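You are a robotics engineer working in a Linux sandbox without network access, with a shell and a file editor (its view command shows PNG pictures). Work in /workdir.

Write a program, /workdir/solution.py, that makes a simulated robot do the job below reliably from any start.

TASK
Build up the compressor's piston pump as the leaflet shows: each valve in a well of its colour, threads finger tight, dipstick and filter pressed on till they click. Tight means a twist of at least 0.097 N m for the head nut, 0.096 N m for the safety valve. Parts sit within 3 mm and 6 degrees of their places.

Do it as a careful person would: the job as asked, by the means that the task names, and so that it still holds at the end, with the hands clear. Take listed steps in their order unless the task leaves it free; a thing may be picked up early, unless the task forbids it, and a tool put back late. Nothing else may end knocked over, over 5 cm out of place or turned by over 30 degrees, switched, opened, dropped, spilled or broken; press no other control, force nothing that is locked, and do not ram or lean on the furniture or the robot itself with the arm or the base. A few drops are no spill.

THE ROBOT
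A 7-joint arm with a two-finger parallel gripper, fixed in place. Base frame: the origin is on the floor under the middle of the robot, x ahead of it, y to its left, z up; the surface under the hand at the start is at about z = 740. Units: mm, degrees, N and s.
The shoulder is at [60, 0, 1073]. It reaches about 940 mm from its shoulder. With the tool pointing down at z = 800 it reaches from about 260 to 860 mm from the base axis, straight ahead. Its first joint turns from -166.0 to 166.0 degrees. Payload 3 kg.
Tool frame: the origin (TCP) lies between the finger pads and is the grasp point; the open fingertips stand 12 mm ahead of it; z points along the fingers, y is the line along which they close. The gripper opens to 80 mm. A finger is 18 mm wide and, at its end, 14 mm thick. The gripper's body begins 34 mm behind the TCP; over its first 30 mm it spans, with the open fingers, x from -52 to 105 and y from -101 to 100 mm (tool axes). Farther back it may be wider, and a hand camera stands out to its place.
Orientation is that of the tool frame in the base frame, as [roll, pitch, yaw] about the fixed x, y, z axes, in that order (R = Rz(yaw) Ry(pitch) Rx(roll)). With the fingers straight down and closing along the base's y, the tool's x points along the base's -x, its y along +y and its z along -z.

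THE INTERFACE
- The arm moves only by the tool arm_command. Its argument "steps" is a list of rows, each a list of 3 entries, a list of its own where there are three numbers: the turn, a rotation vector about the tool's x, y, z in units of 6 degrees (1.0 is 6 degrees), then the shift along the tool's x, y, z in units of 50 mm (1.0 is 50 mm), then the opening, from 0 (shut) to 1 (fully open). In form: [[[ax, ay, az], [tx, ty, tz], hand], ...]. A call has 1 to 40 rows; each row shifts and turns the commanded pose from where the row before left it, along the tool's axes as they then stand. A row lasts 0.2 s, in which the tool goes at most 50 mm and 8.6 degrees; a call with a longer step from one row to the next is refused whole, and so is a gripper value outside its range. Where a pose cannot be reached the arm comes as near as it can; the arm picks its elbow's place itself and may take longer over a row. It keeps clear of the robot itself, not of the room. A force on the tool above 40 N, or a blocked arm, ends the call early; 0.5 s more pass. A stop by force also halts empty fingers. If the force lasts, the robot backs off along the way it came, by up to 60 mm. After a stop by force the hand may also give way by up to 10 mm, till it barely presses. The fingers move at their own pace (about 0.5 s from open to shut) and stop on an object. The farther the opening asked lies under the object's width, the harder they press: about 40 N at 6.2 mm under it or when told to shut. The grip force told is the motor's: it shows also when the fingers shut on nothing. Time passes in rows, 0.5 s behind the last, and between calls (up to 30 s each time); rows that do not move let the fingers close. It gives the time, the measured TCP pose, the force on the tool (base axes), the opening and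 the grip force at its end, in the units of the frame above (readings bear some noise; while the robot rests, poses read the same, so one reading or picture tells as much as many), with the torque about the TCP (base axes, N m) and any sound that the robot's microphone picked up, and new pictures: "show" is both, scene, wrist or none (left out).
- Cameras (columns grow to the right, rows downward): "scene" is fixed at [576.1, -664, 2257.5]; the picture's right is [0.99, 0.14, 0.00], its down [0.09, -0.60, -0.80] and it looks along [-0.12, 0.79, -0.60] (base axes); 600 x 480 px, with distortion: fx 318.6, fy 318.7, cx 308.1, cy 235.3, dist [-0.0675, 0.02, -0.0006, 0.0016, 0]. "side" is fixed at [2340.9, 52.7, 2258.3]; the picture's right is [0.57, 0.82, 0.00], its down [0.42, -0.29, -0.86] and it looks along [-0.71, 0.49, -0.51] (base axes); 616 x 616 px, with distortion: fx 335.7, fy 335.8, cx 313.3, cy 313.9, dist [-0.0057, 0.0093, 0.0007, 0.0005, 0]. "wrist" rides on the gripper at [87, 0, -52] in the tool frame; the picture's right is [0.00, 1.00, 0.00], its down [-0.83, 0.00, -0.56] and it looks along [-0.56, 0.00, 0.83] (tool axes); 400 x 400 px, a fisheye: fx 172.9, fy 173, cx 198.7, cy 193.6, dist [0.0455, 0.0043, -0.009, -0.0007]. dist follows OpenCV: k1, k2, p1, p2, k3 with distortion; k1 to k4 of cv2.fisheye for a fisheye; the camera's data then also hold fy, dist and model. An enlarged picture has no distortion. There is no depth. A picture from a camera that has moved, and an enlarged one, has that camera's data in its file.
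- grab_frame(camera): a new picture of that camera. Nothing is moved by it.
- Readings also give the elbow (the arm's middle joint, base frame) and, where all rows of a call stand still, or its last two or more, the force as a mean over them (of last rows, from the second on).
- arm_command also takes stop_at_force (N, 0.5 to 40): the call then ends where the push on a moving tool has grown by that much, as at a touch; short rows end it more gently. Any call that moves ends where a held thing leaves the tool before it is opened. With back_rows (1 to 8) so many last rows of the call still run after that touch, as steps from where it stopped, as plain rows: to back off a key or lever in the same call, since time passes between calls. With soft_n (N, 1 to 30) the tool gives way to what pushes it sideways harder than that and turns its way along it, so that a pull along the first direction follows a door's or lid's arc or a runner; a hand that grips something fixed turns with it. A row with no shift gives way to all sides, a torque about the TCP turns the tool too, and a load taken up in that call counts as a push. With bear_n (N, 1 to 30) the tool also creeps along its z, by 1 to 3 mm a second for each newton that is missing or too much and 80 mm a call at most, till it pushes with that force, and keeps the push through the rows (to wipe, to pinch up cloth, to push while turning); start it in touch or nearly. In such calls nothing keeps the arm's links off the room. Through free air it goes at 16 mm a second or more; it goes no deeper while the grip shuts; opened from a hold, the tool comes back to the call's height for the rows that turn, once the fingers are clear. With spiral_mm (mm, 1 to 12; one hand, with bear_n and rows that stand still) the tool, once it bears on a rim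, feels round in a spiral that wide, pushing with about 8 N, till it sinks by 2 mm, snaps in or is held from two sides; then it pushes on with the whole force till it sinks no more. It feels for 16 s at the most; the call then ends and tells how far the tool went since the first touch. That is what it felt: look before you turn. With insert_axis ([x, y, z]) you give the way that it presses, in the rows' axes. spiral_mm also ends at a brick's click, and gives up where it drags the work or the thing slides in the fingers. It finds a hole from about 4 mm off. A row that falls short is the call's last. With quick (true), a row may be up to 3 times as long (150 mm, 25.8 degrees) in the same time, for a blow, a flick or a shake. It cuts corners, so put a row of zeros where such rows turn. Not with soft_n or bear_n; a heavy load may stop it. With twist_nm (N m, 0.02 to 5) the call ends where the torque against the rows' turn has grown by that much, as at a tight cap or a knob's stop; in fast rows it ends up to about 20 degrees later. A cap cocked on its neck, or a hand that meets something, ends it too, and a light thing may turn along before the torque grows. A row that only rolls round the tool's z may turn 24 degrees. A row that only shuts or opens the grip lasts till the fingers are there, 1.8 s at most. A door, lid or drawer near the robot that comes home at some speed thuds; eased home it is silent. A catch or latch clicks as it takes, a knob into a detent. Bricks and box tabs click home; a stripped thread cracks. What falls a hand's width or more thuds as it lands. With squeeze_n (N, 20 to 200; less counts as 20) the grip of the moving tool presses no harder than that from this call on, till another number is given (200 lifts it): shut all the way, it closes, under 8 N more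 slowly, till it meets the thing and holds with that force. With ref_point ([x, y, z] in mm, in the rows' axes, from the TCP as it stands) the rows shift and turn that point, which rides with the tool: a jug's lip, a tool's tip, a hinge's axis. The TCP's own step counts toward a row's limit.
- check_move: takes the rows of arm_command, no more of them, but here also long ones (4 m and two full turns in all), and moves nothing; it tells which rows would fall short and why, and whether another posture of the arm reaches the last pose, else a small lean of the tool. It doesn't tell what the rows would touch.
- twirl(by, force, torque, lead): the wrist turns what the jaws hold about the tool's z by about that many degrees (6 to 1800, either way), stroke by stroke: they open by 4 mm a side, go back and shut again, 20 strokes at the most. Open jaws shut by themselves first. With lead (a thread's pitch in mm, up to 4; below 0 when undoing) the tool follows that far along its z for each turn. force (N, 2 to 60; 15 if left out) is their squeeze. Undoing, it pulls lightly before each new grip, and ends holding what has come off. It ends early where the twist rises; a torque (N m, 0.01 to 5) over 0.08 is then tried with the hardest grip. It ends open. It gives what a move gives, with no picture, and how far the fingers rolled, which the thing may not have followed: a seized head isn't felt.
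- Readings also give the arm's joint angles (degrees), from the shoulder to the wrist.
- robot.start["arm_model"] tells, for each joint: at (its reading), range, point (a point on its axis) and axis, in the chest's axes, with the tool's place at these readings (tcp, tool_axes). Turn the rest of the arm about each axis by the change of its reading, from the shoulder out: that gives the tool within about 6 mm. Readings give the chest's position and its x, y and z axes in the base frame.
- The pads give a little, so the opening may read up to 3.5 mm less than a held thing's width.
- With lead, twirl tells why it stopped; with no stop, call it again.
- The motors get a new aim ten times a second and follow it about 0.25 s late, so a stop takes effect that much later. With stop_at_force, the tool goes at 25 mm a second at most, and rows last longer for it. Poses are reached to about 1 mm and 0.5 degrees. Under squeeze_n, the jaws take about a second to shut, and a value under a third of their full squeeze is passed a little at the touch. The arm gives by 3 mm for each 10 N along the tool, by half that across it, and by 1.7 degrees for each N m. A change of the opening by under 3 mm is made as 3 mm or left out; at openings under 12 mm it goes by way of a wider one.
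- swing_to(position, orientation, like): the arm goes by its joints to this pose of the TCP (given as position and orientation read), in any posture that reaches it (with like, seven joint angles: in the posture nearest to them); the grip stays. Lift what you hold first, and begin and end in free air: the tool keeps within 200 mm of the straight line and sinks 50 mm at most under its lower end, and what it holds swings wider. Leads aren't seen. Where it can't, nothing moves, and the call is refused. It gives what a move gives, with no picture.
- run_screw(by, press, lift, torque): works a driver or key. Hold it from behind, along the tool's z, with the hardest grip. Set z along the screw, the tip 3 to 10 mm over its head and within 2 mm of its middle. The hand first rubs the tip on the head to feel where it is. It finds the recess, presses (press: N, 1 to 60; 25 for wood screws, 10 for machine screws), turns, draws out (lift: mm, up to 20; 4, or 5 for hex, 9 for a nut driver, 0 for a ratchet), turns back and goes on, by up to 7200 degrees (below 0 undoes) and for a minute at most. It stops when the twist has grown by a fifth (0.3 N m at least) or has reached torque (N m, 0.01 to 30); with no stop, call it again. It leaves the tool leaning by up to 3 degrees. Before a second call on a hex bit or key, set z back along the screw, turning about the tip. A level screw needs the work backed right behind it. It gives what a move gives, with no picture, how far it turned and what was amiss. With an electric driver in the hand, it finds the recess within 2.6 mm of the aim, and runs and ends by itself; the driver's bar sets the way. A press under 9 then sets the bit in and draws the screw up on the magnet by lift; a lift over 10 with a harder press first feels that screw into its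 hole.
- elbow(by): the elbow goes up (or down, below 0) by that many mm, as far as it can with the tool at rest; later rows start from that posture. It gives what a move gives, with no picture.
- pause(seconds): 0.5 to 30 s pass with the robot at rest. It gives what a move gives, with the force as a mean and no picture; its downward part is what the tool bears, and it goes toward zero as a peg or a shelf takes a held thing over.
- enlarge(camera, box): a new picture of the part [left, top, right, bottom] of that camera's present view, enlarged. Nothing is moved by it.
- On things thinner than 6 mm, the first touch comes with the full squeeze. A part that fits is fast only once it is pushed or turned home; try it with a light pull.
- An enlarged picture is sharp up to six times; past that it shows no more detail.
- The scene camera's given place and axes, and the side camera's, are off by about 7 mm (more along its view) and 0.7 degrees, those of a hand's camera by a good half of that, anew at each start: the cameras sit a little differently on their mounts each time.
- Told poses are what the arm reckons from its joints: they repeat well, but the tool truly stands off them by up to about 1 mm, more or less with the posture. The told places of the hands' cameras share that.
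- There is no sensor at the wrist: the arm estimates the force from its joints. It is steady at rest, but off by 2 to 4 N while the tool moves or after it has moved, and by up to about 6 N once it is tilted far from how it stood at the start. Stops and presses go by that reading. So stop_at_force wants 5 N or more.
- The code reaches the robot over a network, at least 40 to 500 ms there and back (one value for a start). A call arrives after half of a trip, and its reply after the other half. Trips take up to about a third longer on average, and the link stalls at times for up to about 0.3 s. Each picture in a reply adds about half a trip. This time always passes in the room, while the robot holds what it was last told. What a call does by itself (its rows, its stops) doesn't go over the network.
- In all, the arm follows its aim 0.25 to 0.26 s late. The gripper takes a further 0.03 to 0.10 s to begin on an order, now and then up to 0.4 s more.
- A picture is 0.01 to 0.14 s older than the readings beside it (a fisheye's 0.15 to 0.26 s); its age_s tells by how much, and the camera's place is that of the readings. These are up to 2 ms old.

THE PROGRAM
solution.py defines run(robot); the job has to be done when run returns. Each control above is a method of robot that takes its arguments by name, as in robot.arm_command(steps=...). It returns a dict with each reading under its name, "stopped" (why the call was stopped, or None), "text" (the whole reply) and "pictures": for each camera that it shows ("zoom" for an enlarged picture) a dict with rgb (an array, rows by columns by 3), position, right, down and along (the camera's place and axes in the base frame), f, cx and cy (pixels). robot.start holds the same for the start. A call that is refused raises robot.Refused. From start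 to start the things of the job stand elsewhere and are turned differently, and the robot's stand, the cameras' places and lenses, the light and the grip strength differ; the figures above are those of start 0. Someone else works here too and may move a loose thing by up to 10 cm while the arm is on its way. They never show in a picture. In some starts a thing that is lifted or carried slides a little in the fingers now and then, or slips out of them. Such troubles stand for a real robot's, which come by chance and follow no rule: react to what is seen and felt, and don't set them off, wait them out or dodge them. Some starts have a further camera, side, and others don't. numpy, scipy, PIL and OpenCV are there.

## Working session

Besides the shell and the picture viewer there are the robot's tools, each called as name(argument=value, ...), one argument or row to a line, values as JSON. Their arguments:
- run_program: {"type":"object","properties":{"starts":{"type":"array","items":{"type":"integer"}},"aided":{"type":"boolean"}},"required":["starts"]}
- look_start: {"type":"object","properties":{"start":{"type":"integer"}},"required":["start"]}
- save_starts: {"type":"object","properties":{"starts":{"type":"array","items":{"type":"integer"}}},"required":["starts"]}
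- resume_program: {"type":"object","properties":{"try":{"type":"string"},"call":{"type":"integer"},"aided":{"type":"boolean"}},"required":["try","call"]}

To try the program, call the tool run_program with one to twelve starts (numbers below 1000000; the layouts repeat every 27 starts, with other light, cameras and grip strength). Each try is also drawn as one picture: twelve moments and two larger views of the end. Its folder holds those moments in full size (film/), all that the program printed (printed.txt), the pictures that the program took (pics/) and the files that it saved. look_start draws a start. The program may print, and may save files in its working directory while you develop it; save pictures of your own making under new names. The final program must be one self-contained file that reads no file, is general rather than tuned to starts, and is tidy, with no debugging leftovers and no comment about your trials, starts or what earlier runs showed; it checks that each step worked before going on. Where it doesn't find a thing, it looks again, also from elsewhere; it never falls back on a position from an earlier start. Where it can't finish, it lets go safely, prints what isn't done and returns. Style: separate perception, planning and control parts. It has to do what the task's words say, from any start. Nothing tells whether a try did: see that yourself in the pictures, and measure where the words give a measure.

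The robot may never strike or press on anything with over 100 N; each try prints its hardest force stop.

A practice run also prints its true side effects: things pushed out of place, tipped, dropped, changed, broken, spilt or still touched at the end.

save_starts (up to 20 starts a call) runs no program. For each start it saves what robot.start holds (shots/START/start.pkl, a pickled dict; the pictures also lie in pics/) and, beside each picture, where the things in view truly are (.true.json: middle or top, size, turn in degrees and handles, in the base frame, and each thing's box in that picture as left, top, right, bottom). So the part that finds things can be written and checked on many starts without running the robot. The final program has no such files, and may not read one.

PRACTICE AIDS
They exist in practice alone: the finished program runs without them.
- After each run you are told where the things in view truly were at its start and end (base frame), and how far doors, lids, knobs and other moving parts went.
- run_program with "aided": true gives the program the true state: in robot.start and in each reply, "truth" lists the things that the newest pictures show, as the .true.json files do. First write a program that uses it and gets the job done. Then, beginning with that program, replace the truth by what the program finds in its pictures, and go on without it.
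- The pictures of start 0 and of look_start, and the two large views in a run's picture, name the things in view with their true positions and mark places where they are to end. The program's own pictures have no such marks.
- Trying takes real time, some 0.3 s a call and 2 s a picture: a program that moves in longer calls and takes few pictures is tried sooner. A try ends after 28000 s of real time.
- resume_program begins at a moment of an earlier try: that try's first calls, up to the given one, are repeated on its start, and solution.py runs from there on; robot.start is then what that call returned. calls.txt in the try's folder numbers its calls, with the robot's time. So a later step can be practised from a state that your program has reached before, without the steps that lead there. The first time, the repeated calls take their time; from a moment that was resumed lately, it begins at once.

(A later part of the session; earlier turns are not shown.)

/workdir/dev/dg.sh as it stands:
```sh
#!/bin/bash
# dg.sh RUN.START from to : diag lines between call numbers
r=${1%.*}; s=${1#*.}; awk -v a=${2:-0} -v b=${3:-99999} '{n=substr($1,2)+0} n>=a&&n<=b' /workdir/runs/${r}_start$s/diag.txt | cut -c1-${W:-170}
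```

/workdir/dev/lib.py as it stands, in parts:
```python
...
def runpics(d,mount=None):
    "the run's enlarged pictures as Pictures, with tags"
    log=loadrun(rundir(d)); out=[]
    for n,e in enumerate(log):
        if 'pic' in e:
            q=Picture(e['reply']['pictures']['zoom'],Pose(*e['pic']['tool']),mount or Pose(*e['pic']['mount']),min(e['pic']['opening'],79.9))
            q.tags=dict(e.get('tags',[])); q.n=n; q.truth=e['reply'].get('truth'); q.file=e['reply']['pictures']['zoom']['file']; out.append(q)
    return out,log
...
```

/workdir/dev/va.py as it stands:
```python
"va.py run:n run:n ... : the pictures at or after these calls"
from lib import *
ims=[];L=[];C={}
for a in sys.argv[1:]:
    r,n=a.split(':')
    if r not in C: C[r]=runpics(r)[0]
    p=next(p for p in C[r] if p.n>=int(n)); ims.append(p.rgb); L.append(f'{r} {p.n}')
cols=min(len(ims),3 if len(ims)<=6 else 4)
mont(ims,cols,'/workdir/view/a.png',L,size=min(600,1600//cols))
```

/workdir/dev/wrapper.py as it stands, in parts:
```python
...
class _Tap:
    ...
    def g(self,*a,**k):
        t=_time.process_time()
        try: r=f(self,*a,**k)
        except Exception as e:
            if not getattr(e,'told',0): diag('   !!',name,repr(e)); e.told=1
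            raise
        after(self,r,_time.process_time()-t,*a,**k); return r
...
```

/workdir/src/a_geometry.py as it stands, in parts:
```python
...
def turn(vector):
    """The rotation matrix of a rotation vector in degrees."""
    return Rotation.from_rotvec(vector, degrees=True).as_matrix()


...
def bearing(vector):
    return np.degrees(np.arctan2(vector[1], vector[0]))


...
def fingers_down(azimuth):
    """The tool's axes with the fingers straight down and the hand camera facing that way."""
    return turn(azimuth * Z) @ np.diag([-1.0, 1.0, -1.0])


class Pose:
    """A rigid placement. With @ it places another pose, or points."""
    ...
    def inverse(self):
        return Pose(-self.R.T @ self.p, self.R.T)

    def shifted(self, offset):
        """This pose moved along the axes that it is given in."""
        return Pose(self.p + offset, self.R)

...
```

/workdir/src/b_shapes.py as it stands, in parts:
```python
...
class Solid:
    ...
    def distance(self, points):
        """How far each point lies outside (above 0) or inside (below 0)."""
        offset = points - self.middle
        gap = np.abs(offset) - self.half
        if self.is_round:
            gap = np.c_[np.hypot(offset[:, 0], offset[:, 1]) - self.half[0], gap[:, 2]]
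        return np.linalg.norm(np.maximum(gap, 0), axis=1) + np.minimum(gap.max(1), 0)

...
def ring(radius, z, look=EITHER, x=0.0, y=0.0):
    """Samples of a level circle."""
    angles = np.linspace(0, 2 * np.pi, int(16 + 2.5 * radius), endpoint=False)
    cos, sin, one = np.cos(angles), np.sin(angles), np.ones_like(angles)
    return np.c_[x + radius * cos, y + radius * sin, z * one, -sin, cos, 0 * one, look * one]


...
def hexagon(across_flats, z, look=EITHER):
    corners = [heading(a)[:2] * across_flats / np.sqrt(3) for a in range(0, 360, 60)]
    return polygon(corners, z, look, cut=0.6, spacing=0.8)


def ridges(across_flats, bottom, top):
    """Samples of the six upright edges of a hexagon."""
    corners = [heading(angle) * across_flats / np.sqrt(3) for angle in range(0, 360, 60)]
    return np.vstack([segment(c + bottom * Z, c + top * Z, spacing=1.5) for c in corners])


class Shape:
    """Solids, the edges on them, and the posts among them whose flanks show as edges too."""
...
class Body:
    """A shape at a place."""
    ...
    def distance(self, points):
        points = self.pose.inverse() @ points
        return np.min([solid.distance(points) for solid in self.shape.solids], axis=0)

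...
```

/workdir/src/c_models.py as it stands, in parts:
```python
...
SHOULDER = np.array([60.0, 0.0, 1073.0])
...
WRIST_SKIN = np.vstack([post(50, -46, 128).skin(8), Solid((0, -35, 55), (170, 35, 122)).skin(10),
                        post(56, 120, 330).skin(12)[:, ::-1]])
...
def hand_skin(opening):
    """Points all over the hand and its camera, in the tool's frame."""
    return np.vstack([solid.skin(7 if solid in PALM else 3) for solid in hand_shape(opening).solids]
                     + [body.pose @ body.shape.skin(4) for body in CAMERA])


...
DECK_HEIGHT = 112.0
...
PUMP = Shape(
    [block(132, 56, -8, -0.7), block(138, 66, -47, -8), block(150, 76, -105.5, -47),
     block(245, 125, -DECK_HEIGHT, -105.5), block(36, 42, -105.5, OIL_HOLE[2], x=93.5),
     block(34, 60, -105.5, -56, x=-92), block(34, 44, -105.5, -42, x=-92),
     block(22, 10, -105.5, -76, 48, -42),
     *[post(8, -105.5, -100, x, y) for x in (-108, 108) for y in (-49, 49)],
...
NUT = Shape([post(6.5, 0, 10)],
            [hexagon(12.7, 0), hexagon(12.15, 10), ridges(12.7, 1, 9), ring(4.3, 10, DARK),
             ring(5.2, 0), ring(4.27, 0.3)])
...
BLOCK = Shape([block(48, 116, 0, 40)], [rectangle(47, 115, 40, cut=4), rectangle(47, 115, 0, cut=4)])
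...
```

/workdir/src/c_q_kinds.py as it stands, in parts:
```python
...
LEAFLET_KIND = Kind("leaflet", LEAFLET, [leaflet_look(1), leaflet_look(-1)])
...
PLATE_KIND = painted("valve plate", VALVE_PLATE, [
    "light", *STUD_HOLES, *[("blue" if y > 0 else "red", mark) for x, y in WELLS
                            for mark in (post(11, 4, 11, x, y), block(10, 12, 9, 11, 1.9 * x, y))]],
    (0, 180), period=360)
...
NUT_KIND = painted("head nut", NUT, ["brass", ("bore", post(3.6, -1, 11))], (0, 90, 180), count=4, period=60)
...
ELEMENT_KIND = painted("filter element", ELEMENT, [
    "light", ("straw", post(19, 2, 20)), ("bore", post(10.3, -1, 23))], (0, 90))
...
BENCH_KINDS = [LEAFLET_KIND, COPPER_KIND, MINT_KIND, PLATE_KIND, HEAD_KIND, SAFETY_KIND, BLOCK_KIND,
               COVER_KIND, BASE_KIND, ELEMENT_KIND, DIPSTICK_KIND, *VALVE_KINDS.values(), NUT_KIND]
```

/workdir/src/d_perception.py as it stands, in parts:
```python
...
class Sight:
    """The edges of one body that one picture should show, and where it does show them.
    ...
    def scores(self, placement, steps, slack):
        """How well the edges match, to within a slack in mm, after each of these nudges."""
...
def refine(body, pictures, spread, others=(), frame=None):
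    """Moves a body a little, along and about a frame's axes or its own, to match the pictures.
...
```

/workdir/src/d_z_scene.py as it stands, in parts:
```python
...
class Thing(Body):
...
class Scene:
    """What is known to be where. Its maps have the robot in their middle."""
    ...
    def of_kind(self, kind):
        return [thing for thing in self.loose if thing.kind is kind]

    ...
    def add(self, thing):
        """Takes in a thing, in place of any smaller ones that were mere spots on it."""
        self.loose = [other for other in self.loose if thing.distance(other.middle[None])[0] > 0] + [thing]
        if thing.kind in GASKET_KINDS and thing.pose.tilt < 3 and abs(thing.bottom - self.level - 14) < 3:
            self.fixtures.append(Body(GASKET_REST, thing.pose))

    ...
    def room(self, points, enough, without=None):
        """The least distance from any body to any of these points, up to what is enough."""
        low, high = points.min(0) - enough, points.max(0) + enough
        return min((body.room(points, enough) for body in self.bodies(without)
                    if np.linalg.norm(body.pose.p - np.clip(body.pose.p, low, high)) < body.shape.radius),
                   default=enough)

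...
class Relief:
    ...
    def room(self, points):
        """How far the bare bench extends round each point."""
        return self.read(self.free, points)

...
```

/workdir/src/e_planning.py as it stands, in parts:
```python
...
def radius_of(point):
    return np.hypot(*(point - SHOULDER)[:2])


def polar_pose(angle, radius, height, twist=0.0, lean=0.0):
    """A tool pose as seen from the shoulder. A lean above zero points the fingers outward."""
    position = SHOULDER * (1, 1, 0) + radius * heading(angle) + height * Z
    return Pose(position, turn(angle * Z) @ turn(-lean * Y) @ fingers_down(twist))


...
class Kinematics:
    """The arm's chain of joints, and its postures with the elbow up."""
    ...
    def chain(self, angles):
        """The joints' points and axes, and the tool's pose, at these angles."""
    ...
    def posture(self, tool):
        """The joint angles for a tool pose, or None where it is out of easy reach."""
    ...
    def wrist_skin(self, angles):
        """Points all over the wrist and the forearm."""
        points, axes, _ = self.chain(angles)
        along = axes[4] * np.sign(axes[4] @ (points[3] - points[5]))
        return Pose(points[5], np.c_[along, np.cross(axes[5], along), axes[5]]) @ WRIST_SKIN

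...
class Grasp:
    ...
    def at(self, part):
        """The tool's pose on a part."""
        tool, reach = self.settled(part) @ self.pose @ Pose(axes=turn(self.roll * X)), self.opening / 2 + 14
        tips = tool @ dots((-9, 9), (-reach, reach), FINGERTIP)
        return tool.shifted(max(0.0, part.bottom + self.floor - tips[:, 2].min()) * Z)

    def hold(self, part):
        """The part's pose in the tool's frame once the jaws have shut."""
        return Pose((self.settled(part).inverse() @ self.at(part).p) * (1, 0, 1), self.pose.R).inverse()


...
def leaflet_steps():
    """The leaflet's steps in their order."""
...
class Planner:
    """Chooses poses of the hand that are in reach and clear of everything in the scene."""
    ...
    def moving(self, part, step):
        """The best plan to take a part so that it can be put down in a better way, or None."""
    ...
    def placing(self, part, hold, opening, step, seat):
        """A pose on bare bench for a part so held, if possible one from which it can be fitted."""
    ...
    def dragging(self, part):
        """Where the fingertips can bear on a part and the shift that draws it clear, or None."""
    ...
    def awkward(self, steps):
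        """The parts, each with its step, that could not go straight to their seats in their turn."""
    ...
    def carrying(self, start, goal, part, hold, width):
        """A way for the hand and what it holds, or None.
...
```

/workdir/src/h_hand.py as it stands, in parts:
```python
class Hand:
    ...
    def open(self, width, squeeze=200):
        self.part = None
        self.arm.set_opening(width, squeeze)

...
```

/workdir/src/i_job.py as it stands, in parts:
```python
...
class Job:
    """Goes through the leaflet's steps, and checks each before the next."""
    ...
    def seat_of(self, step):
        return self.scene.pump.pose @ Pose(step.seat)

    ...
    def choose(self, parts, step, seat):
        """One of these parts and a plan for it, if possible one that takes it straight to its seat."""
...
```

View /workdir/view/a.png

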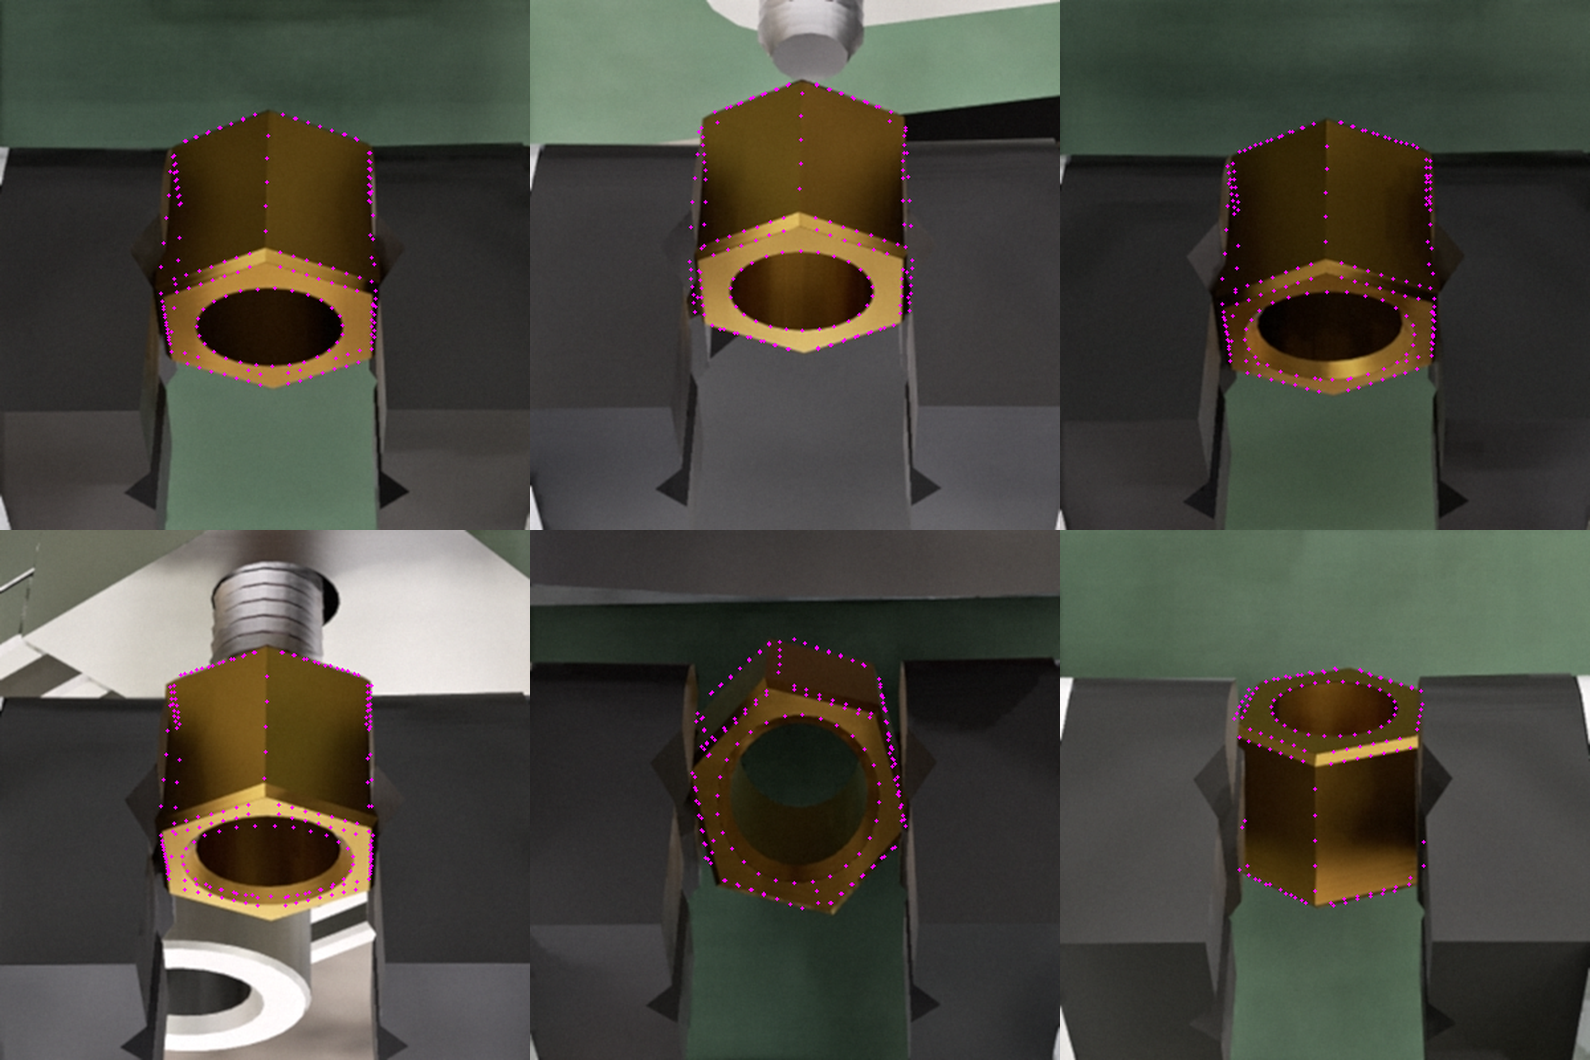

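```bash
cd /workdir && cat > dev/n2.py <<'E'
from lib import *
BL=Shape(NUT.solids,[hexagon(12.15,0),hexagon(12.15,10),hexagon(12.9,0.34),hexagon(12.9,9.66),ridges(12.7,1,9)])
BL=Shape(NUT.solids,[hexagon(12.15,0),hexagon(12.15,10),ridges(12.7,1,9)])
SK=Shape(NUT.solids,[ring(5.2,0)])
def test(pose,pic,held):
    pose,ag=refine(Body(BL,pose),[pic],(.5,.5,.5,3,3,3)) 
    out=[]
    for p in (pose,pose@Pose(10*Z,turn(180*X))):
        s=Sight(pic,Body(SK,p)); 
        out.append((len(s.edges),round(float(s.scores(pic.camera.inverse()@p,np.zeros((1,6)),.25)[0]),2) if len(s.edges)>5 else None))
    return round(ag,2),out
def one(r):
    P,log=runpics(r); res=[]
    for p in P:
        F=[f for f in log[p.n].get('fits',[]) if f[0]==['NUT']]
        if not F: continue
        f=max(F,key=lambda f:f[3]); po=Pose(*f[2]); d=np.linalg.norm(po.p-p.camera.p)
        if d>260 or f[3]<.45: continue
        res.append((r,p.n,int(d),round(po.tilt),round(f[3],2),*test(po,p,0)))
    return res
if __name__=='__main__':
    from multiprocessing import Pool
    R=sum(Pool(2).map(one,['040.7','040.9','040.11','040.12','040.13','040.15']),[])
    print(len(R))
    for r in R:
        s=max([o[1] for o in r[-1] if o[1] is not None],default=0)
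        if s>.1 or r[3]>20 or (r[0]=='040.7' and r[1]>466): print(r)
E
python dev/n2.py
```

```text
196
('040.7', 343, 137, 0, np.float64(0.91), np.float64(0.76), [(0, None), (29, 0.16)])
('040.7', 347, 130, 0, np.float64(0.81), np.float64(0.66), [(0, None), (29, 0.18)])
('040.7', 366, 183, 177, np.float64(0.68), np.float64(0.74), [(29, 0.76), (0, None)])
('040.7', 425, 129, 0, np.float64(0.77), np.float64(0.62), [(0, None), (29, 0.21)])
('040.7', 470, 140, 177, np.float64(0.67), np.float64(0.65), [(29, 0.75), (0, None)])
('040.7', 475, 93, 177, np.float64(0.55), np.float64(0.33), [(29, 0.43), (0, None)])
('040.7', 492, 141, 92, np.float64(0.53), np.float64(0.74), [(29, 0.08), (0, None)])
('040.7', 496, 144, 92, np.float64(0.5), np.float64(0.67), [(29, 0.27), (0, None)])
('040.7', 501, 99, 96, np.float64(0.53), np.float64(0.54), [(29, 0.35), (0, None)])
('040.7', 518, 149, 2, np.float64(0.64), np.float64(0.77), [(0, None), (29, 0.93)])
('040.7', 522, 129, 2, np.float64(0.61), np.float64(0.71), [(0, None), (29, 0.92)])
('040.7', 527, 94, 4, np.float64(0.63), np.float64(0.67), [(0, None), (29, 0.45)])
('040.7', 531, 97, 1, np.float64(0.63), np.float64(0.77), [(0, None), (29, 0.58)])
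('040.7', 533, 98, 0, np.float64(0.61), np.float64(0.77), [(0, None), (29, 0.59)])
('040.7', 536, 97, 0, np.float64(0.65), np.float64(0.77), [(0, None), (29, 0.61)])
('040.7', 552, 241, 90, np.float64(0.49), np.float64(0.49), [(29, 0.81), (18, 0.55)])
('040.7', 553, 242, 0, np.float64(0.77), np.float64(0.75), [(0, None), (29, 0.03)])
('040.7', 554, 243, 0, np.float64(0.8), np.float64(0.68), [(0, None), (29, 0.01)])
('040.7', 555, 241, 90, np.float64(0.51), np.float64(0.47), [(29, 0.82), (18, 0.57)])
('040.7', 556, 233, 180, np.float64(0.78), np.float64(0.75), [(29, 0.69), (0, None)])
('040.7', 563, 153, 157, np.float64(1.0), np.float64(0.27), [(29, 0.3), (0, None)])
('040.7', 571, 159, 21, np.float64(0.78), np.float64(0.27), [(0, None), (29, 0.4)])
('040.7', 579, 159, 31, np.float64(0.47), np.float64(0.22), [(0, None), (29, 0.18)])
('040.7', 583, 240, 90, np.float64(0.46), np.float64(0.4), [(29, 0.86), (20, 0.56)])
('040.7', 584, 242, 0, np.float64(0.78), np.float64(0.69), [(0, None), (29, 0.02)])
('040.7', 585, 243, 0, np.float64(0.86), np.float64(0.72), [(0, None), (29, 0.01)])
('040.7', 586, 240, 90, np.float64(0.48), np.float64(0.39), [(29, 0.83), (20, 0.51)])
('040.7', 587, 232, 180, np.float64(0.76), np.float64(0.71), [(29, 0.63), (0, None)])
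('040.7', 594, 153, 157, np.float64(0.9), np.float64(0.32), [(29, 0.28), (0, None)])
('040.7', 602, 153, 158, np.float64(1.0), np.float64(0.34), [(29, 0.38), (0, None)])
('040.9', 339, 141, 0, np.float64(0.72), np.float64(0.54), [(0, None), (29, 0.3)])
('040.9', 344, 106, 0, np.float64(0.82), np.float64(0.76), [(0, None), (29, 0.23)])
('040.9', 398, 107, 0, np.float64(0.91), np.float64(0.85), [(0, None), (29, 0.16)])
('040.9', 400, 107, 0, np.float64(0.9), np.float64(0.87), [(0, None), (29, 0.15)])
('040.9', 458, 106, 0, np.float64(0.94), np.float64(0.89), [(0, None), (29, 0.21)])
('040.9', 460, 106, 0, np.float64(0.94), np.float64(0.87), [(0, None), (29, 0.21)])
('040.9', 498, 143, 0, np.float64(0.75), np.float64(0.6), [(0, None), (29, 0.26)])
('040.11', 413, 105, 1, np.float64(0.91), np.float64(0.84), [(0, None), (29, 0.13)])
('040.11', 418, 105, 0, np.float64(0.96), np.float64(0.93), [(0, None), (29, 0.16)])
('040.11', 420, 105, 1, np.float64(0.97), np.float64(0.89), [(0, None), (29, 0.15)])
('040.11', 423, 105, 1, np.float64(0.97), np.float64(0.91), [(0, None), (29, 0.15)])
('040.11', 560, 105, 1, np.float64(0.85), np.float64(0.79), [(0, None), (29, 0.24)])
('040.12', 420, 109, 0, np.float64(0.93), np.float64(0.82), [(0, None), (29, 0.15)])
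('040.12', 422, 110, 1, np.float64(0.89), np.float64(0.91), [(0, None), (29, 0.16)])
('040.12', 477, 109, 1, np.float64(0.88), np.float64(0.8), [(0, None), (29, 0.15)])
('040.13', 100, 146, 0, np.float64(0.78), np.float64(0.66), [(0, None), (29, 0.17)])
('040.13', 425, 111, 1, np.float64(0.92), np.float64(0.91), [(0, None), (29, 0.14)])
('040.13', 520, 139, 1, np.float64(0.84), np.float64(0.88), [(0, None), (29, 0.12)])
('040.13', 588, 238, 90, np.float64(0.53), np.float64(0.56), [(29, 0.81), (24, 0.56)])
('040.13', 590, 239, 90, np.float64(0.47), np.float64(0.53), [(18, 0.76), (29, 0.52)])
('040.13', 598, 169, 159, np.float64(0.52), np.float64(0.22), [(29, 0.19), (0, None)])
('040.13', 606, 169, 97, np.float64(0.69), np.float64(0.13), [(29, 0.23), (0, None)])
('040.13', 614, 185, 96, np.float64(0.9), np.float64(0.25), [(29, 0.22), (0, None)])
('040.13', 618, 240, 90, np.float64(0.46), np.float64(0.39), [(29, 0.76), (21, 0.54)])
('040.13', 620, 240, 90, np.float64(0.47), np.float64(0.47), [(29, 0.76), (22, 0.49)])
('040.13', 628, 170, 150, np.float64(0.68), np.float64(0.16), [(29, 0.28), (0, None)])
('040.13', 636, 176, 25, np.float64(0.47), np.float64(0.29), [(0, None), (29, 0.17)])
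('040.13', 644, 192, 84, np.float64(0.61), np.float64(0.27), [(0, None), (29, 0.19)])
('040.13', 705, 162, 148, np.float64(0.73), np.float64(0.45), [(29, 0.22), (0, None)])
('040.13', 720, 239, 90, np.float64(0.49), np.float64(0.46), [(29, 0.79), (23, 0.52)])
('040.13', 723, 239, 90, np.float64(0.45), np.float64(0.42), [(29, 0.78), (22, 0.56)])
('040.13', 738, 175, 34, np.float64(0.56), np.float64(0.16), [(0, None), (29, 0.51)])
('040.13', 746, 192, 80, np.float64(0.53), np.float64(0.23), [(0, None), (29, 0.16)])
('040.13', 750, 240, 90, np.float64(0.46), np.float64(0.53), [(29, 0.68), (20, 0.48)])
('040.13', 752, 240, 90, np.float64(0.45), np.float64(0.49), [(29, 0.76), (22, 0.48)])
('040.13', 760, 175, 30, np.float64(0.63), np.float64(0.19), [(0, None), (29, 0.38)])
('040.13', 768, 168, 158, np.float64(0.47), np.float64(0.24), [(29, 0.18), (0, None)])
('040.13', 776, 185, 93, np.float64(0.64), np.float64(0.25), [(29, 0.21), (0, None)])
('040.13', 793, 170, 93, np.float64(0.74), np.float64(0.36), [(0, None), (29, 0.22)])
('040.13', 843, 169, 13, np.float64(0.68), np.float64(0.39), [(0, None), (29, 0.14)])
('040.13', 919, 161, 124, np.float64(0.64), np.float64(0.35), [(29, 0.27), (8, 0.82)])
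('040.15', 280, 111, 0, np.float64(0.96), np.float64(0.9), [(0, None), (29, 0.14)])
('040.15', 282, 111, 0, np.float64(0.96), np.float64(0.93), [(0, None), (29, 0.16)])
('040.15', 320, 148, 0, np.float64(0.77), np.float64(0.59), [(0, None), (29, 0.3)])
('040.15', 383, 110, 1, np.float64(0.9), np.float64(0.87), [(0, None), (29, 0.22)])
('040.15', 385, 109, 1, np.float64(0.9), np.float64(0.88), [(0, None), (29, 0.2)])
('040.15', 387, 111, 0, np.float64(0.94), np.float64(0.88), [(0, None), (29, 0.16)])
```

```bash
cd /workdir && for s in 13; do echo == $s; cat runs/040_start$s/printed.txt | uniq -c | head -30; W=150 dev/dg.sh 040.$s 0 720 | grep -v "way\|carried\|doubt\|held\|tight" | head -150; done
```

```text
== 13
      1 The head nut: it has to be taken another way.
      1 The filter element: it slipped out of the fingers.
      2 The head gasket: it slipped out of the fingers.
      1 The cylinder head: it slipped out of the fingers.
      1 The head nut: it is not where it was.
      2 The head nut: the hand cannot get at it.
      1 Stopped: no head nut was found.
      1 Not done: head nut, safety valve, filter base, filter element, filter cover
      1 cpu 207 s, 922 calls
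[19 26s]     pumpag ag=0.93 rev=0.73
[19 26s] pump True (array([422.79, 566.71, 852.83]), np.float64(-44.7)) mount [ 85.58  -0.38 -57.38]
[22 32s]   seen safety valve 0.95 0.80 [  1. 714. 794.]
[23 32s]   seen copper gasket 0.93 0.94 [170. 641. 756.]
[24 32s]   seen drilled block 0.92 0.58 [ 22. 735. 761.]
[25 32s]   seen head nut 0.92 0.67 [267. 541. 746.]
[26 32s]   seen head nut 0.88 0.82 [148. 791. 746.]
[27 32s]   seen head gasket 0.86 0.86 [217. 724. 756.]
[31 42s]   seen valve plate 0.94 0.76 [389. 738. 746.]
[41 52s]   seen head nut 0.89 0.70 [510. 693. 746.]
[42 52s]   seen filter element 0.83 0.82 [574. 624. 752.]
[43 52s]   seen dipstick 0.73 0.86 [334. 492. 751.]
[46 60s]   seen blue valve 0.94 0.82 [329. 320. 748.]
[47 60s]   seen head nut 0.92 0.75 [406. 446. 746.]
[53 66s]   seen red valve 0.98 0.93 [595. 452. 748.]
[54 66s]   seen red valve 0.97 0.90 [627. 223. 748.]
[55 66s]   seen filter cover 0.94 0.65 [549. 273. 755.]
[56 66s]   seen cylinder head 0.93 0.87 [519. 374. 768.]
[58 66s]   seen blue valve 0.86 0.74 [610. 308. 748.]
[68 80s]   seen filter base 0.97 0.77 [687. 429. 750.]
[68 80s] searched; lacks [] cpu 16
[68 80s] moving dipstick r 557 lean 126 [  0.   0. -23.] roll 0 skew 0 rake 0 floor 3.0 cpu 0
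[76 102s]     took ag 0.88 off [-0.  -0.9 -0.1] op 2.9
[81 113s]     set down [295. 464. 751.] tilt 95
[81 113s] moving valve plate r 808 lean 6 [-38.   0.   8.] roll 4 skew 0 rake 0 floor 1.5 cpu 9
[90 137s]     took ag 0.81 off [0.9 1.6 0. ] op 55.9
[96 162s]     set down [731. 180. 742.] tilt 2
[96 162s] moving head nut r 827 lean 6 [0. 0. 6.] roll 0 skew 30 rake 25 floor 1.5 cpu 8
[100 177s] moving head nut r 830 None cpu 8
[100 177s] moving filter element r 807 lean 6 [ 0.  0. 13.] roll 0 skew 0 rake 0 floor 8.0 cpu 2
[109 204s]     took ag 0.82 off [ 1.1 -2.1  0. ] op 35.5
[110 208s]    !! carry Lost('it slipped out of the fingers')
[111 209s]    lost at [634. 568. 790.] pump frame [149. 150. -63.]
[116 216s]   seen filter element 0.93 0.89 [604. 594. 752.]
[123 232s]   stray filter element 0.90 [605.3 595.2 752.6] tilt 0 ('true', [607.0, 594.0, 751.0], 0)
[123 232s] searched; lacks [] cpu 3
[123 232s] COPPER GASKET direct r 650 lean 0 [0. 0. 7.] roll 0 skew 0 rake 0 floor -6.0 cpu 0
[132 250s]     took ag 0.94 off [-0.6  0.8  0. ] op 55.9
[140 270s]     in at [ 0.8 -0.   6.5  0.2 -0.2  0.2]
[143 275s]     inspect off=[0.38 0.29 0.02 0.23] agreement=0.97
[143 275s] DIPSTICK direct r 520 lean 85 [ 0.  0. 22.] roll 0 skew 0 rake 0 floor 1.5 cpu 1
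[152 291s]     took ag 0.72 off [-0.1  1.5 -1.2] op 12.8
[161 313s]     in at [ 2.1 -0.3  1.9  0.  -2.9  1.1]
[168 321s]     press clicked=1.0 depth=10.5
[171 325s]     inspect off=[-1.09 -1.13 -0.74  0.51] agreement=0.72
[171 325s] VALVE PLATE direct r 695 lean 0 [ 0.  0. 14.] roll 0 skew 0 rake 0 floor 1.5 cpu 0
[180 342s]     took ag 0.88 off [-1.4 -0.8 -0. ] op 56.1
[189 368s]     in at [ 0.1  0.9  0.2 -0.1  0.   0.2]
[192 373s]     inspect off=[ 0.19  0.87 -0.39  0.12] agreement=0.77
[192 373s] BLUE VALVE direct r 632 lean 0 [ 0.   0.  19.5] roll 0 skew 0 rake 0 floor 1.5 cpu 0
[201 388s]     took ag 0.86 off [ 1.4 -1.1  0. ] op 15.5
[204 400s]     host off=[ 0.79  0.75 -0.08] agreement=0.85
[211 410s]     in at [ 2.1 -1.7 -1.1 -0.2 -1.   0.7]
[214 414s]     inspect off=[ 0.11  1.29 -0.6   0.59] agreement=0.94
[214 414s] BLUE VALVE direct r 418 lean 0 [ 0.   0.  19.5] roll 0 skew 0 rake 0 floor 1.5 cpu 0
[223 430s]     took ag 0.79 off [ 1.8 -0.1  0. ] op 15.3
[225 438s]     host off=[ 1.08  0.68 -0.06] agreement=0.82
[232 447s]     in at [-0.2 -1.3  0.1  0.3 -0.  -0.3]
[235 451s]     inspect off=[-0.2   1.2  -0.56  0.61] agreement=0.92
[235 451s] RED VALVE direct r 610 lean 0 [ 0.   0.  19.5] roll 0 skew 0 rake 0 floor 1.5 cpu 0
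[244 468s]     took ag 0.86 off [ 1.8 -0.9  0. ] op 15.5
[247 481s]     host off=[ 0.92  0.51 -0.25] agreement=0.96
[255 493s]     in at [-0.3 -0.3  0.3  0.1 -1.8 -0. ]
[258 498s]     inspect off=[-0.02  0.41 -0.19  0.34] agreement=0.96
[258 498s] RED VALVE direct r 700 lean 0 [ 0.   0.  19.5] roll 0 skew 0 rake 0 floor 1.5 cpu 0
[267 513s]     took ag 0.87 off [ 2.8 -0.2  0. ] op 15.8
[269 521s]     host off=[-0.46  0.27 -0.47] agreement=0.97
[276 532s]     in at [ 0.1  0.5  0.3  0.2 -1.3  1.1]
[279 536s]     inspect off=[-0.89 -0.04 -0.22  0.75] agreement=0.97
[279 536s] HEAD GASKET direct r 741 lean 0 [0. 0. 7.] roll 0 skew 0 rake 0 floor -6.0 cpu 0
[288 552s]     took ag 0.87 off [-0.1  0.8  0. ] op 55.4
[289 556s]    !! carry Lost('it slipped out of the fingers')
[290 558s]    lost at [255. 697. 799.] pump frame [-211.  -25.  -54.]
[295 564s]   seen head gasket 0.86 0.82 [228. 718. 742.]
[296 564s]   seen head gasket 0.82 0.82 [229. 718. 756.]
[303 581s]   stray head gasket 0.82 [229.1 716.9 755.9] tilt 0 ('true', [231.0, 716.0, 755.0], 0)
[303 581s] searched; lacks [] cpu 4
[303 581s] HEAD GASKET direct r 737 lean 0 [0. 0. 7.] roll 0 skew 0 rake 0 floor -6.0 cpu 0
[312 599s]     took ag 0.88 off [-0.4  0.2  0. ] op 55.0
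[313 608s]    !! carry Lost('it slipped out of the fingers')
[314 609s]    lost at [248. 478. 926.] pump frame [ -62. -186.   73.]
[319 616s]   seen head gasket 0.83 0.83 [243. 473. 742.]
[320 616s]   seen head gasket 0.76 0.82 [243. 473. 756.]
[327 632s]   stray head gasket 0.81 [243.9 474.7 741.4] tilt 0 ('true', [245.0, 474.0, 741.0], 0)
[327 632s] searched; lacks [] cpu 4
[327 632s] HEAD GASKET direct r 509 lean 33 [0. 0. 0.] roll 0 skew 0 rake 0 floor 0.0 cpu 0
[338 656s]     took ag 0.93 off [-0.5 -0.1 -0. ] op 55.0
[346 674s]     in at [ 0.2  0.   8.9 -0.2  1.6 -0.3]
[349 678s]     inspect off=[-0.28 -0.14  0.41  0.16] agreement=0.88
[349 678s] CYLINDER HEAD direct r 592 lean 0 [ 0.  0. 25.] roll 0 skew 0 rake 0 floor 1.5 cpu 0
[358 694s]     took ag 0.81 off [-1.7  0.5  0. ] op 55.9
[359 698s]    !! carry Lost('it slipped out of the fingers')
[360 700s]    lost at [385. 414. 809.] pump frame [  80. -135.  -44.]
[365 707s]   seen cylinder head 0.92 0.46 [380. 420. 768.]
[366 707s]   stray cylinder head 0.02 [271.2  73.4 767.6] tilt 0 ('true', [381.0, 421.0, 772.0], 11)
[367 707s]   stray cylinder head 0.00 [416.2 166.2 767.6] tilt 0 ('true', [381.0, 421.0, 772.0], 11)
[374 724s]   stray cylinder head 0.84 [380.3 421.9 772.5] tilt 11 ('true', [381.0, 421.0, 772.0], 11)
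[374 724s] searched; lacks [] cpu 3
[374 724s] CYLINDER HEAD direct r 534 lean 12 [ 0.  0. 27.] roll 0 skew 0 rake 0 floor 1.5 cpu 0
[383 741s]     took ag 0.84 off [-0.1 -0.1  0. ] op 55.9
[391 760s]     in at [ 1.1  0.4 -0.6  0.2 -0.4  0.1]
[394 764s]     inspect off=[ 0.88  0.01 -0.14  0.32] agreement=0.78
[394 764s] HEAD NUT direct r 564 lean 0 [ 0.   0.  13.5] roll 0 skew 0 rake 0 floor 1.5 cpu 0
[398 771s]    !! take Missing('it is not where it was')
[398 771s]    lost at [406. 446. 746.] pump frame [  72.  -98. -107.]
[403 779s]   seen head nut 0.92 0.81 [401. 455. 746.]
[404 779s]   seen head nut 0.59 0.82 [271. 536. 746.]
[411 795s]   stray head nut 0.76 [402.3 456.3 746.7] tilt 1 ('true', [403.0, 456.0, 745.0], 0)
[411 795s] searched; lacks [] cpu 3
[411 795s] HEAD NUT direct r 580 lean 0 [ 0.   0.  13.5] roll 0 skew 0 rake 0 floor 1.5 cpu 0
[420 814s]     took ag 0.94 off [0.5 0.3 0. ] op 12.6
[423 826s]     host off=[-0.01 -0.87 -0.28] agreement=0.77
[430 835s]     in at [ 0.9  0.7  8.2  0.8  0.  -0. ]
[461 933s]     screwed
[462 933s]     inspect off=[-0.09  0.22  1.12  0.37] agreement=0.94
[462 933s] HEAD NUT direct r 797 lean 0 [ 0.   0.  13.5] roll 0 skew 0 rake 0 floor 1.5 cpu 0
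[471 950s]     took ag 0.92 off [ 0.1 -0.7  0. ] op 12.6
[473 961s]     host off=[ 0.21 -0.23  0.4 ] agreement=0.83
[479 969s]     in at [-0.1 -0.   9.3  0.2  0.1  0.1]
[515 1077s]     screwed
[516 1077s]     inspect off=[ 0.26 -0.02  1.37  1.01] agreement=0.9
[516 1077s] moving head nut r 570 lean 12 [0. 0. 6.] roll 0 skew 0 rake 0 floor 1.5 cpu 1
[516 1077s] HEAD NUT MOVE r 570 lean 12 [0. 0. 6.] roll 0 skew 0 rake 0 floor 1.5 cpu 1
[525 1095s]     took ag 0.85 off [ 0.2  0.1 -0. ] op 12.4
[530 1106s]     set down [366. 421. 741.] tilt 1
[530 1106s] HEAD NUT direct r 520 lean 0 [ 0.   0.  13.5] roll 0 skew 0 rake 0 floor 1.5 cpu 0
[539 1120s]     took ag 0.89 off [-0.7  0.6 -0. ] op 12.4
[542 1131s]     host off=[-0.19 -0.55  0.07] agreement=0.72
[549 1140s]     in at [ 0.7  0.   6.9 -0.4 -0.3  0.7]
[576 1231s]     screwed
[577 1231s]     inspect off=[0.07 0.3  0.53 0.12] agreement=0.84
[577 1231s] moving head nut r 830 None cpu 10
[577 1231s] DRAG None cpu 8
[577 1231s]    !! fit Missing('the hand cannot get at it')
[577 1231s]    lost at [512. 696. 746.] pump frame [ -28.  154. -107.]
[582 1257s]   seen head nut 0.86 0.76 [510. 693. 746.]
[585 1260s]   seen head nut 0.87 0.79 [510. 693. 746.]
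[589 1265s]   seen head nut 0.71 0.56 [370. 592. 901.]
[591 1265s]   seen head nut 0.68 0.55 [401. 615. 901.]
[598 1283s]   stray head nut 0.37 [369.6 589.8 887. ] tilt 159 ('true', [371.0, 592.0, 896.0], 0)
[606 1298s]   stray head nut 0.48 [399.8 613.8 886.5] tilt 97 ('true', [401.0, 615.0, 896.0], 0)
[614 1313s]   stray head nut 0.53 [447.1 513.9 887.1] tilt 96 ('true', [450.0, 513.0, 896.0], 0)
[619 1317s]   seen head nut 0.72 0.52 [371. 592. 901.]
[621 1317s]   seen head nut 0.66 0.55 [401. 615. 901.]
[628 1334s]   stray head nut 0.47 [397.5 613.9 884.7] tilt 150 ('true', [401.0, 615.0, 896.0], 0)
[636 1349s]   stray head nut 0.34 [369.6 589.  886.7] tilt 25 ('true', [371.0, 592.0, 896.0], 0)
[644 1364s]   stray head nut 0.32 [446.8 514.3 886.7] tilt 96 ('true', [450.0, 513.0, 896.0], 0)
[650 1373s]   seen head nut 0.86 0.71 [511. 693. 746.]
[651 1373s]   stray head nut 0.00 [608.4 604.5 745.8] tilt 0 ('true', [401.0, 615.0, 896.0], 0)
[670 1399s]   stray head nut 0.08 [1144.5 -204.   745.8] tilt 0 ('true', [401.0, 615.0, 896.0], 0)
```

```bash
cd /workdir && cat > dev/mkscenes.py <<'E'
"scenes.pkl: the first scene of the newest run of each layout"
from lib import *
import os
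out={}
for d in sorted(glob.glob('/workdir/runs/039_start*')+glob.glob('/workdir/runs/0[4-9]*_start*')):
    s=int(d.split('start')[1])%27
    if not os.path.exists(d+'/log.pkl'): continue
    log=pickle.load(open(d+'/log.pkl','rb'))
    sc=next((v for e in log for k,v in e.get('tags',[]) if k=='scene'),None)
    if sc and sum(n not in('drilled block',) for n,_,_ in sc['things'])>=18: out[s]=dict(sc,start={k:log[0]['reply'][k] for k in('arm_model','chest position','chest axes')},run=d)
pickle.dump(out,open('/workdir/dev/scenes2.pkl','wb')); print(sorted(out))
E
python dev/mkscenes.py
cat > dev/plan.py <<'E'
from lib import *
import time
SC=pickle.load(open('/workdir/dev/scenes2.pkl','rb')); KN={k.name:k for k in BENCH_KINDS}
def scene_of(s):
    d=SC[s]; sc=Scene(); sc.pump=Body(PUMP,Pose(*d['pump'])); sc.fixtures.append(sc.pump); sc.level=sc.pump.pose.p[2]-DECK_HEIGHT
    for n,p,R in d['things']:
        if n in KN: sc.add(Thing(KN[n].shape,Pose(p,R),KN[n]))
        else: sc.fixtures.append(Body(BLOCK,Pose(p,R)))
    sc.bench=np.unpackbits(d['bench']).reshape(1000,1000)
    return sc,Planner(Kinematics(d['start']),sc)
def lean_(g): return round(float(Pose(axes=g.pose.R@fingers_down(0).T).tilt))
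def move(pl,part,plan,step,seat):
    part.pose=plan.source; hold=plan.grasp.hold(part); t=pl.placing(part,hold,plan.grasp.opening,step,seat)
    if t is None: return 'NOPLACE'
    w=pl.carrying(plan.grasp.at(part).shifted(12*Z),t@hold.inverse(),part,hold,plan.grasp.width)
    part.pose=t; part.pose=t.shifted((pl.scene.level-part.bottom)*Z); return f't{t.tilt:.0f}'+('' if w else 'NOWAY')
def dry(s):
    sc,pl=scene_of(s); J=Job.__new__(Job); J.scene=sc; J.planner=pl; out=[]; t0=time.time(); tc=0
    for part,step in pl.awkward(leaflet_steps()):
        plan=pl.moving(part,step); out.append(f"[{step.kind.name.split()[-1]} r{radius_of(part.pose.p):.0f} "+(f"{lean_(plan.grasp)} c{plan.grasp.cost:.0f} {move(pl,part,plan,step,J.seat_of(step))}]" if plan else "no]"))
    for step in leaflet_steps():
        seat=J.seat_of(step); txt=''; part=None
        for _ in range(5):
            if not sc.of_kind(step.kind): txt+='missing'; break
            part,plan=J.choose(sc.of_kind(step.kind),step,seat)
            if plan is None:
                way=pl.dragging(part)
                if way is None: txt+=f'FAIL(r{radius_of(part.pose.p):.0f} {(sc.pump.pose.inverse()@part.pose.p)[:2].round()})'; break
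                txt+=f'DRAG(r{radius_of(part.pose.p):.0f})'; part.pose=part.pose.shifted(.7*way[1]); continue
            if plan.target:
                txt+=str(lean_(plan.grasp) or ''); part.pose=plan.source; hold=plan.grasp.hold(part); t1=time.time()
                if not pl.carrying(plan.grasp.at(part).shifted(12*Z),plan.target.shifted((step.entry+10)*Z)@hold.inverse(),part,hold,plan.grasp.width): txt+='NOWAY'
                tc+=time.time()-t1; break
            txt+=f'mv{lean_(plan.grasp)}(r{radius_of(part.pose.p):.0f})'+move(pl,part,plan,step,seat)
        if part: part.pose=seat; sc.loose.remove(part); sc.fitted.append(part)
        if txt: out.append(step.kind.name.split()[-1]+':'+txt)
    return f"{s} {time.time()-t0:.0f}s ({tc:.0f}) "+' '.join(out)
if __name__=='__main__':
    from multiprocessing import Pool
    for r in Pool(2).imap(dry,[int(a) for a in sys.argv[1:]] or sorted(SC)): print(r,flush=True)
E
cat > dev/t8.py <<'E'
from plan import *
sc,pl=scene_of(13); P=sc.pump.pose; K=pl.kinematics
for t in sc.loose: print(t.kind.name,(P.inverse()@t.pose).p.round(),round((P.inverse()@t.pose).yaw),round(radius_of(t.pose.p)))
print(K.range)
for bend in (32,20,10):
  K.range[3,0]=bend
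  print(bend,[(lean,max([r for r in range(700,960,5) if K.posture(polar_pose(50,r,752,0,lean)) is not None],default=0)) for lean in (0,6,12,18,24,30,36,45,60)])
E
python dev/t8.py; python dev/va.py 040.13:40 040.13:100 040.13:581
```

```text
[0, 1, 2, 3, 4, 5, 7, 8, 9, 10, 11, 12, 13, 14, 15]
safety valve [-404. -193.  -81.] 62 717
copper gasket [-232. -125.  -98.] 15 650
drilled block [-405. -162. -112.] -178 737
head nut [ -93. -127. -112.] 45 580
head nut [-354.  -34. -112.] 112 797
head gasket [-258.  -33.  -98.] 15 741
valve plate [-145.   98. -112.] 16 808
leaflet [  27.  218. -112.] 1 883
head nut [ -28.  152. -112.] 105 827
filter element [  67.  146. -112.] 45 807
dipstick [ -11. -122. -102.] -150 557
blue valve [ 106. -241. -112.] 45 418
head nut [  72.  -98. -112.] 60 564
red valve [ 203.   39. -112.] 45 700
red valve [ 388. -100. -112.] 45 610
filter cover [ 296. -120. -112.] 45 560
cylinder head [ 203.  -69. -112.] -94 592
blue valve [ 315.  -51. -112.] 45 632
filter base [ 285.   92. -112.] 45 764
[[-158.  158.]
 [ -93.   93.]
 [-158.  158.]
 [  32.  168.]
 [-158.  158.]
 [ -27.  173.]
 [-203.  113.]]
32 [(0, 795), (6, 815), (12, 830), (18, 850), (24, 860), (30, 870), (36, 880), (45, 885), (60, 875)]
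20 [(0, 795), (6, 815), (12, 835), (18, 850), (24, 860), (30, 875), (36, 880), (45, 885), (60, 875)]
10 [(0, 795), (6, 815), (12, 835), (18, 850), (24, 860), (30, 875), (36, 880), (45, 885), (60, 875)]
```

View /workdir/view/a.png

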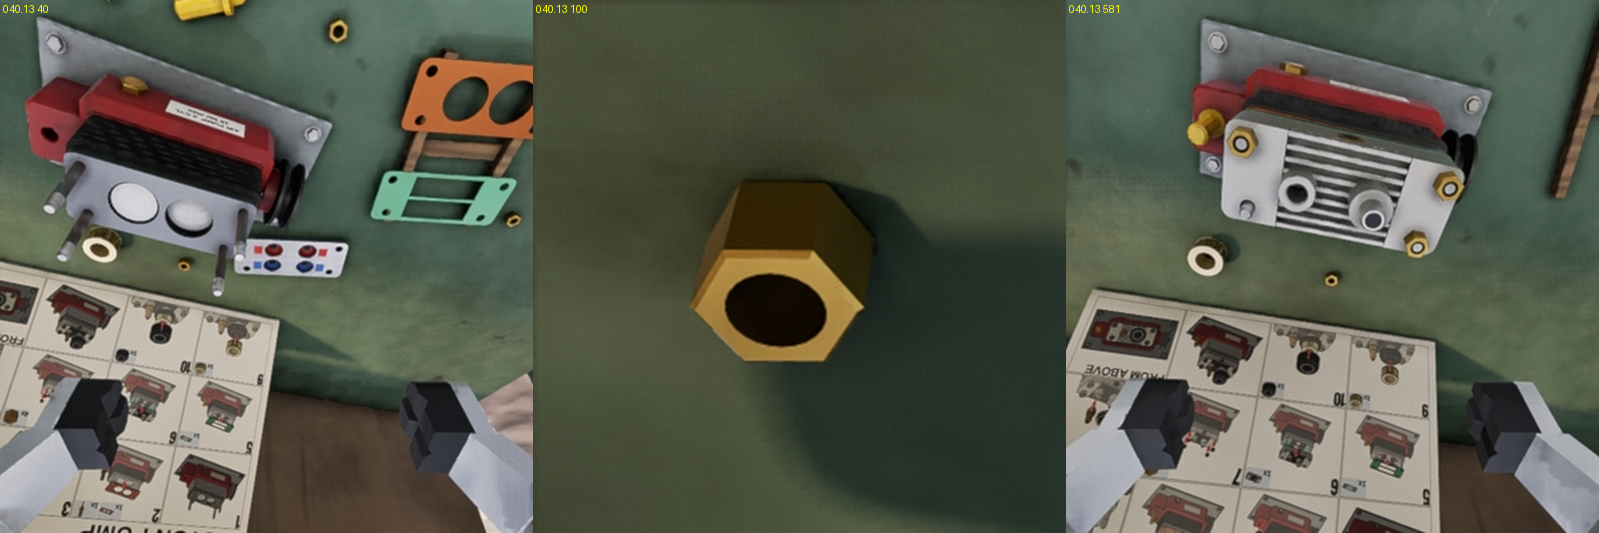

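```bash
cd /workdir && cat > dev/t8.py <<'E'
from plan import *
sc,pl=scene_of(13); P=sc.pump.pose; K=pl.kinematics
nut=[t for t in sc.of_kind(NUT_KIND) if radius_of(t.pose.p)>820][0]; nut.pose=nut.pose.shifted((2.1,2.1,0))
sc.loose=[t for t in sc.loose if t.kind is not PLATE_KIND]
b=bearing(nut.pose.p-SHOULDER); leaf=sc.of_kind(LEAFLET_KIND)[0]; el=sc.of_kind(ELEMENT_KIND)[0]
for tw in (0,30,-30,60,-60,90,-90,120,150,180,210):
    row=[]
    for lean in (10,14,18,22,26):
        for h in (12,):
            tool=polar_pose(b,830,sc.level+h+9*np.sin(np.radians(lean))+1.5,tw,lean); pts=tool@hand_skin(24); q=K.posture(tool)
            w=None if q is None else K.wrist_skin(q)
            row.append('%4.0f%4.0f%4.0f '%(sc.pump.room(pts,30),leaf.room(pts,30),el.room(pts,30))+('   --   ' if q is None else '%4.0f%4.0f'%(sc.pump.room(w,30),leaf.room(w,30))))
    print('%4d'%tw,' |'.join(row))
E
python dev/t8.py
```

```text
   0   -1  30  24    --    |  -7  30  24   -3  30 | -10  30  23   -3  30 | -12  30  22   -2  30 | -13  30  20   -2  30
  30   14   6  30    --    |   5  10  30   -3  30 |   0  15  30   -3  30 |  -5  20  30   -2  30 |  -9  25  30   -2  30
 -30    0  30  19    --    |  -5  30  17   -3  30 |  -8  30  15   -3  30 | -11  30  12   -2  30 | -12  30  10   -2  30
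  60   -3  -5  30    --    |  -8  -1  30   -3  30 | -15   4  30   -3  30 | -19   9  29   -2  30 | -19  14  27   -2  30
 -60   11   2  30    --    |   3   8  30   -3  30 |  -2  15  30   -3  30 |  -8  22  30   -2  30 | -13  27  30   -2  30
  90   -2  -6  30    --    |  -8  -2  30   -3  30 | -15   3  30   -3  30 | -19   8  30   -2  30 | -19  14  30   -2  30
 -90    3  -6  30    --    |  -4  -2  30   -3  30 |  -9   3  30   -3  30 | -16   8  30   -2  30 | -15  14  30   -2  30
 120    6   2  30    --    |  -1   8  30   -3  30 |  -8  15  30   -3  30 | -13  22  30   -2  30 | -17  27  30   -2  30
 150   30   1  19    --    |  29   8  17   -3  30 |  21  14  15   -2  30 |  13  21  12   -2  30 |   4  29  10   -2  30
 180   30   0  24    --    |  30   7  24   -3  30 |  30  14  23   -2  30 |  30  21  22   -2  30 |  23  29  20   -2  30
 210   19   6  30    --    |  11  10  30    --    |   3  15  30    --    |  -2  20  30    --    | -10  25  30    --   
```

```bash
cd /workdir && cat >> dev/t8.py <<'E'
for lean in (12.5,14,18,22):
    tool=polar_pose(b,830,sc.level+15,180,lean); q=K.posture(tool)
    if q is None: continue
    pts,ax,_=K.chain(q); w=K.wrist_skin(q); d=sc.pump.distance(w)
    print(lean,q.round(),(P.inverse()@pts[3:]).round().tolist(),(P.inverse()@w[np.argmin(d)]).round(),WRIST_SKIN[np.argmin(d)].round(),(P.inverse()@w)[:,2].min())
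E
python dev/t8.py | tail -4; ls runs/040_start13/film | head -20; cat dev/vf.py
```

```text
12.5 [  57.   77.    0.   43.    0.   47. -180.] [[74.0, -338.0, 209.0], [-1.0, 27.0, 86.0], [-1.0, 27.0, 86.0], [-24.0, 133.0, 1.0]] [-50.  20.  36.] [-28. -41.  49.] 36.071806624363944
14 [  57.   75.    0.   47.    0.   43. -180.] [[74.0, -338.0, 220.0], [-0.0, 22.0, 83.0], [-0.0, 22.0, 83.0], [-23.0, 131.0, 0.0]] [-50.  19.  33.] [-32. -38.  49.] 32.58187492595573
18 [  57.   72.    0.   55.    0.   35. -180.] [[74.0, -339.0, 238.0], [2.0, 10.0, 73.0], [2.0, 10.0, 73.0], [-22.0, 124.0, -2.0]] [ 55. -18.  41.] [ 11. -49. -46.] 22.70246353700884
22 [  57.   70.    0.   60.    0.   28. -180.] [[75.0, -339.0, 249.0], [4.0, -1.0, 62.0], [4.0, -1.0, 62.0], [-20.0, 118.0, -4.0]] [-50.  18.  22.] [-49. -11.  49.] 11.95192856079143
00_0s.png
01_49s.png
02_91s.png
03_172s.png
04_291s.png
05_447s.png
06_624s.png
07_856s.png
08_1069s.png
09_1324s.png
10_1549s.png
11_1826s.png
"vf.py run n n n... : pictures with their last fit drawn"
from lib import *
P,log=runpics(sys.argv[1]); ns=[int(a) for a in sys.argv[2:]]; ims=[];L=[]
for n in ns:
    p=min(P,key=lambda p:abs(p.n-n)); f=log[p.n].get('fits',[])
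    B=[Body(globals()[f[-1][0][0]],Pose(*f[-1][2]))] if f and f[-1][0] else []
    ims.append(show(p,B,k=2)); L.append(f'{p.n} {f[-1][3]:.2f}' if f else str(p.n))
cols=min(len(ims),3 if len(ims)<=6 else 4)
mont(ims,cols,'/workdir/view/a.png',L,size=min(600,1600//cols))
```

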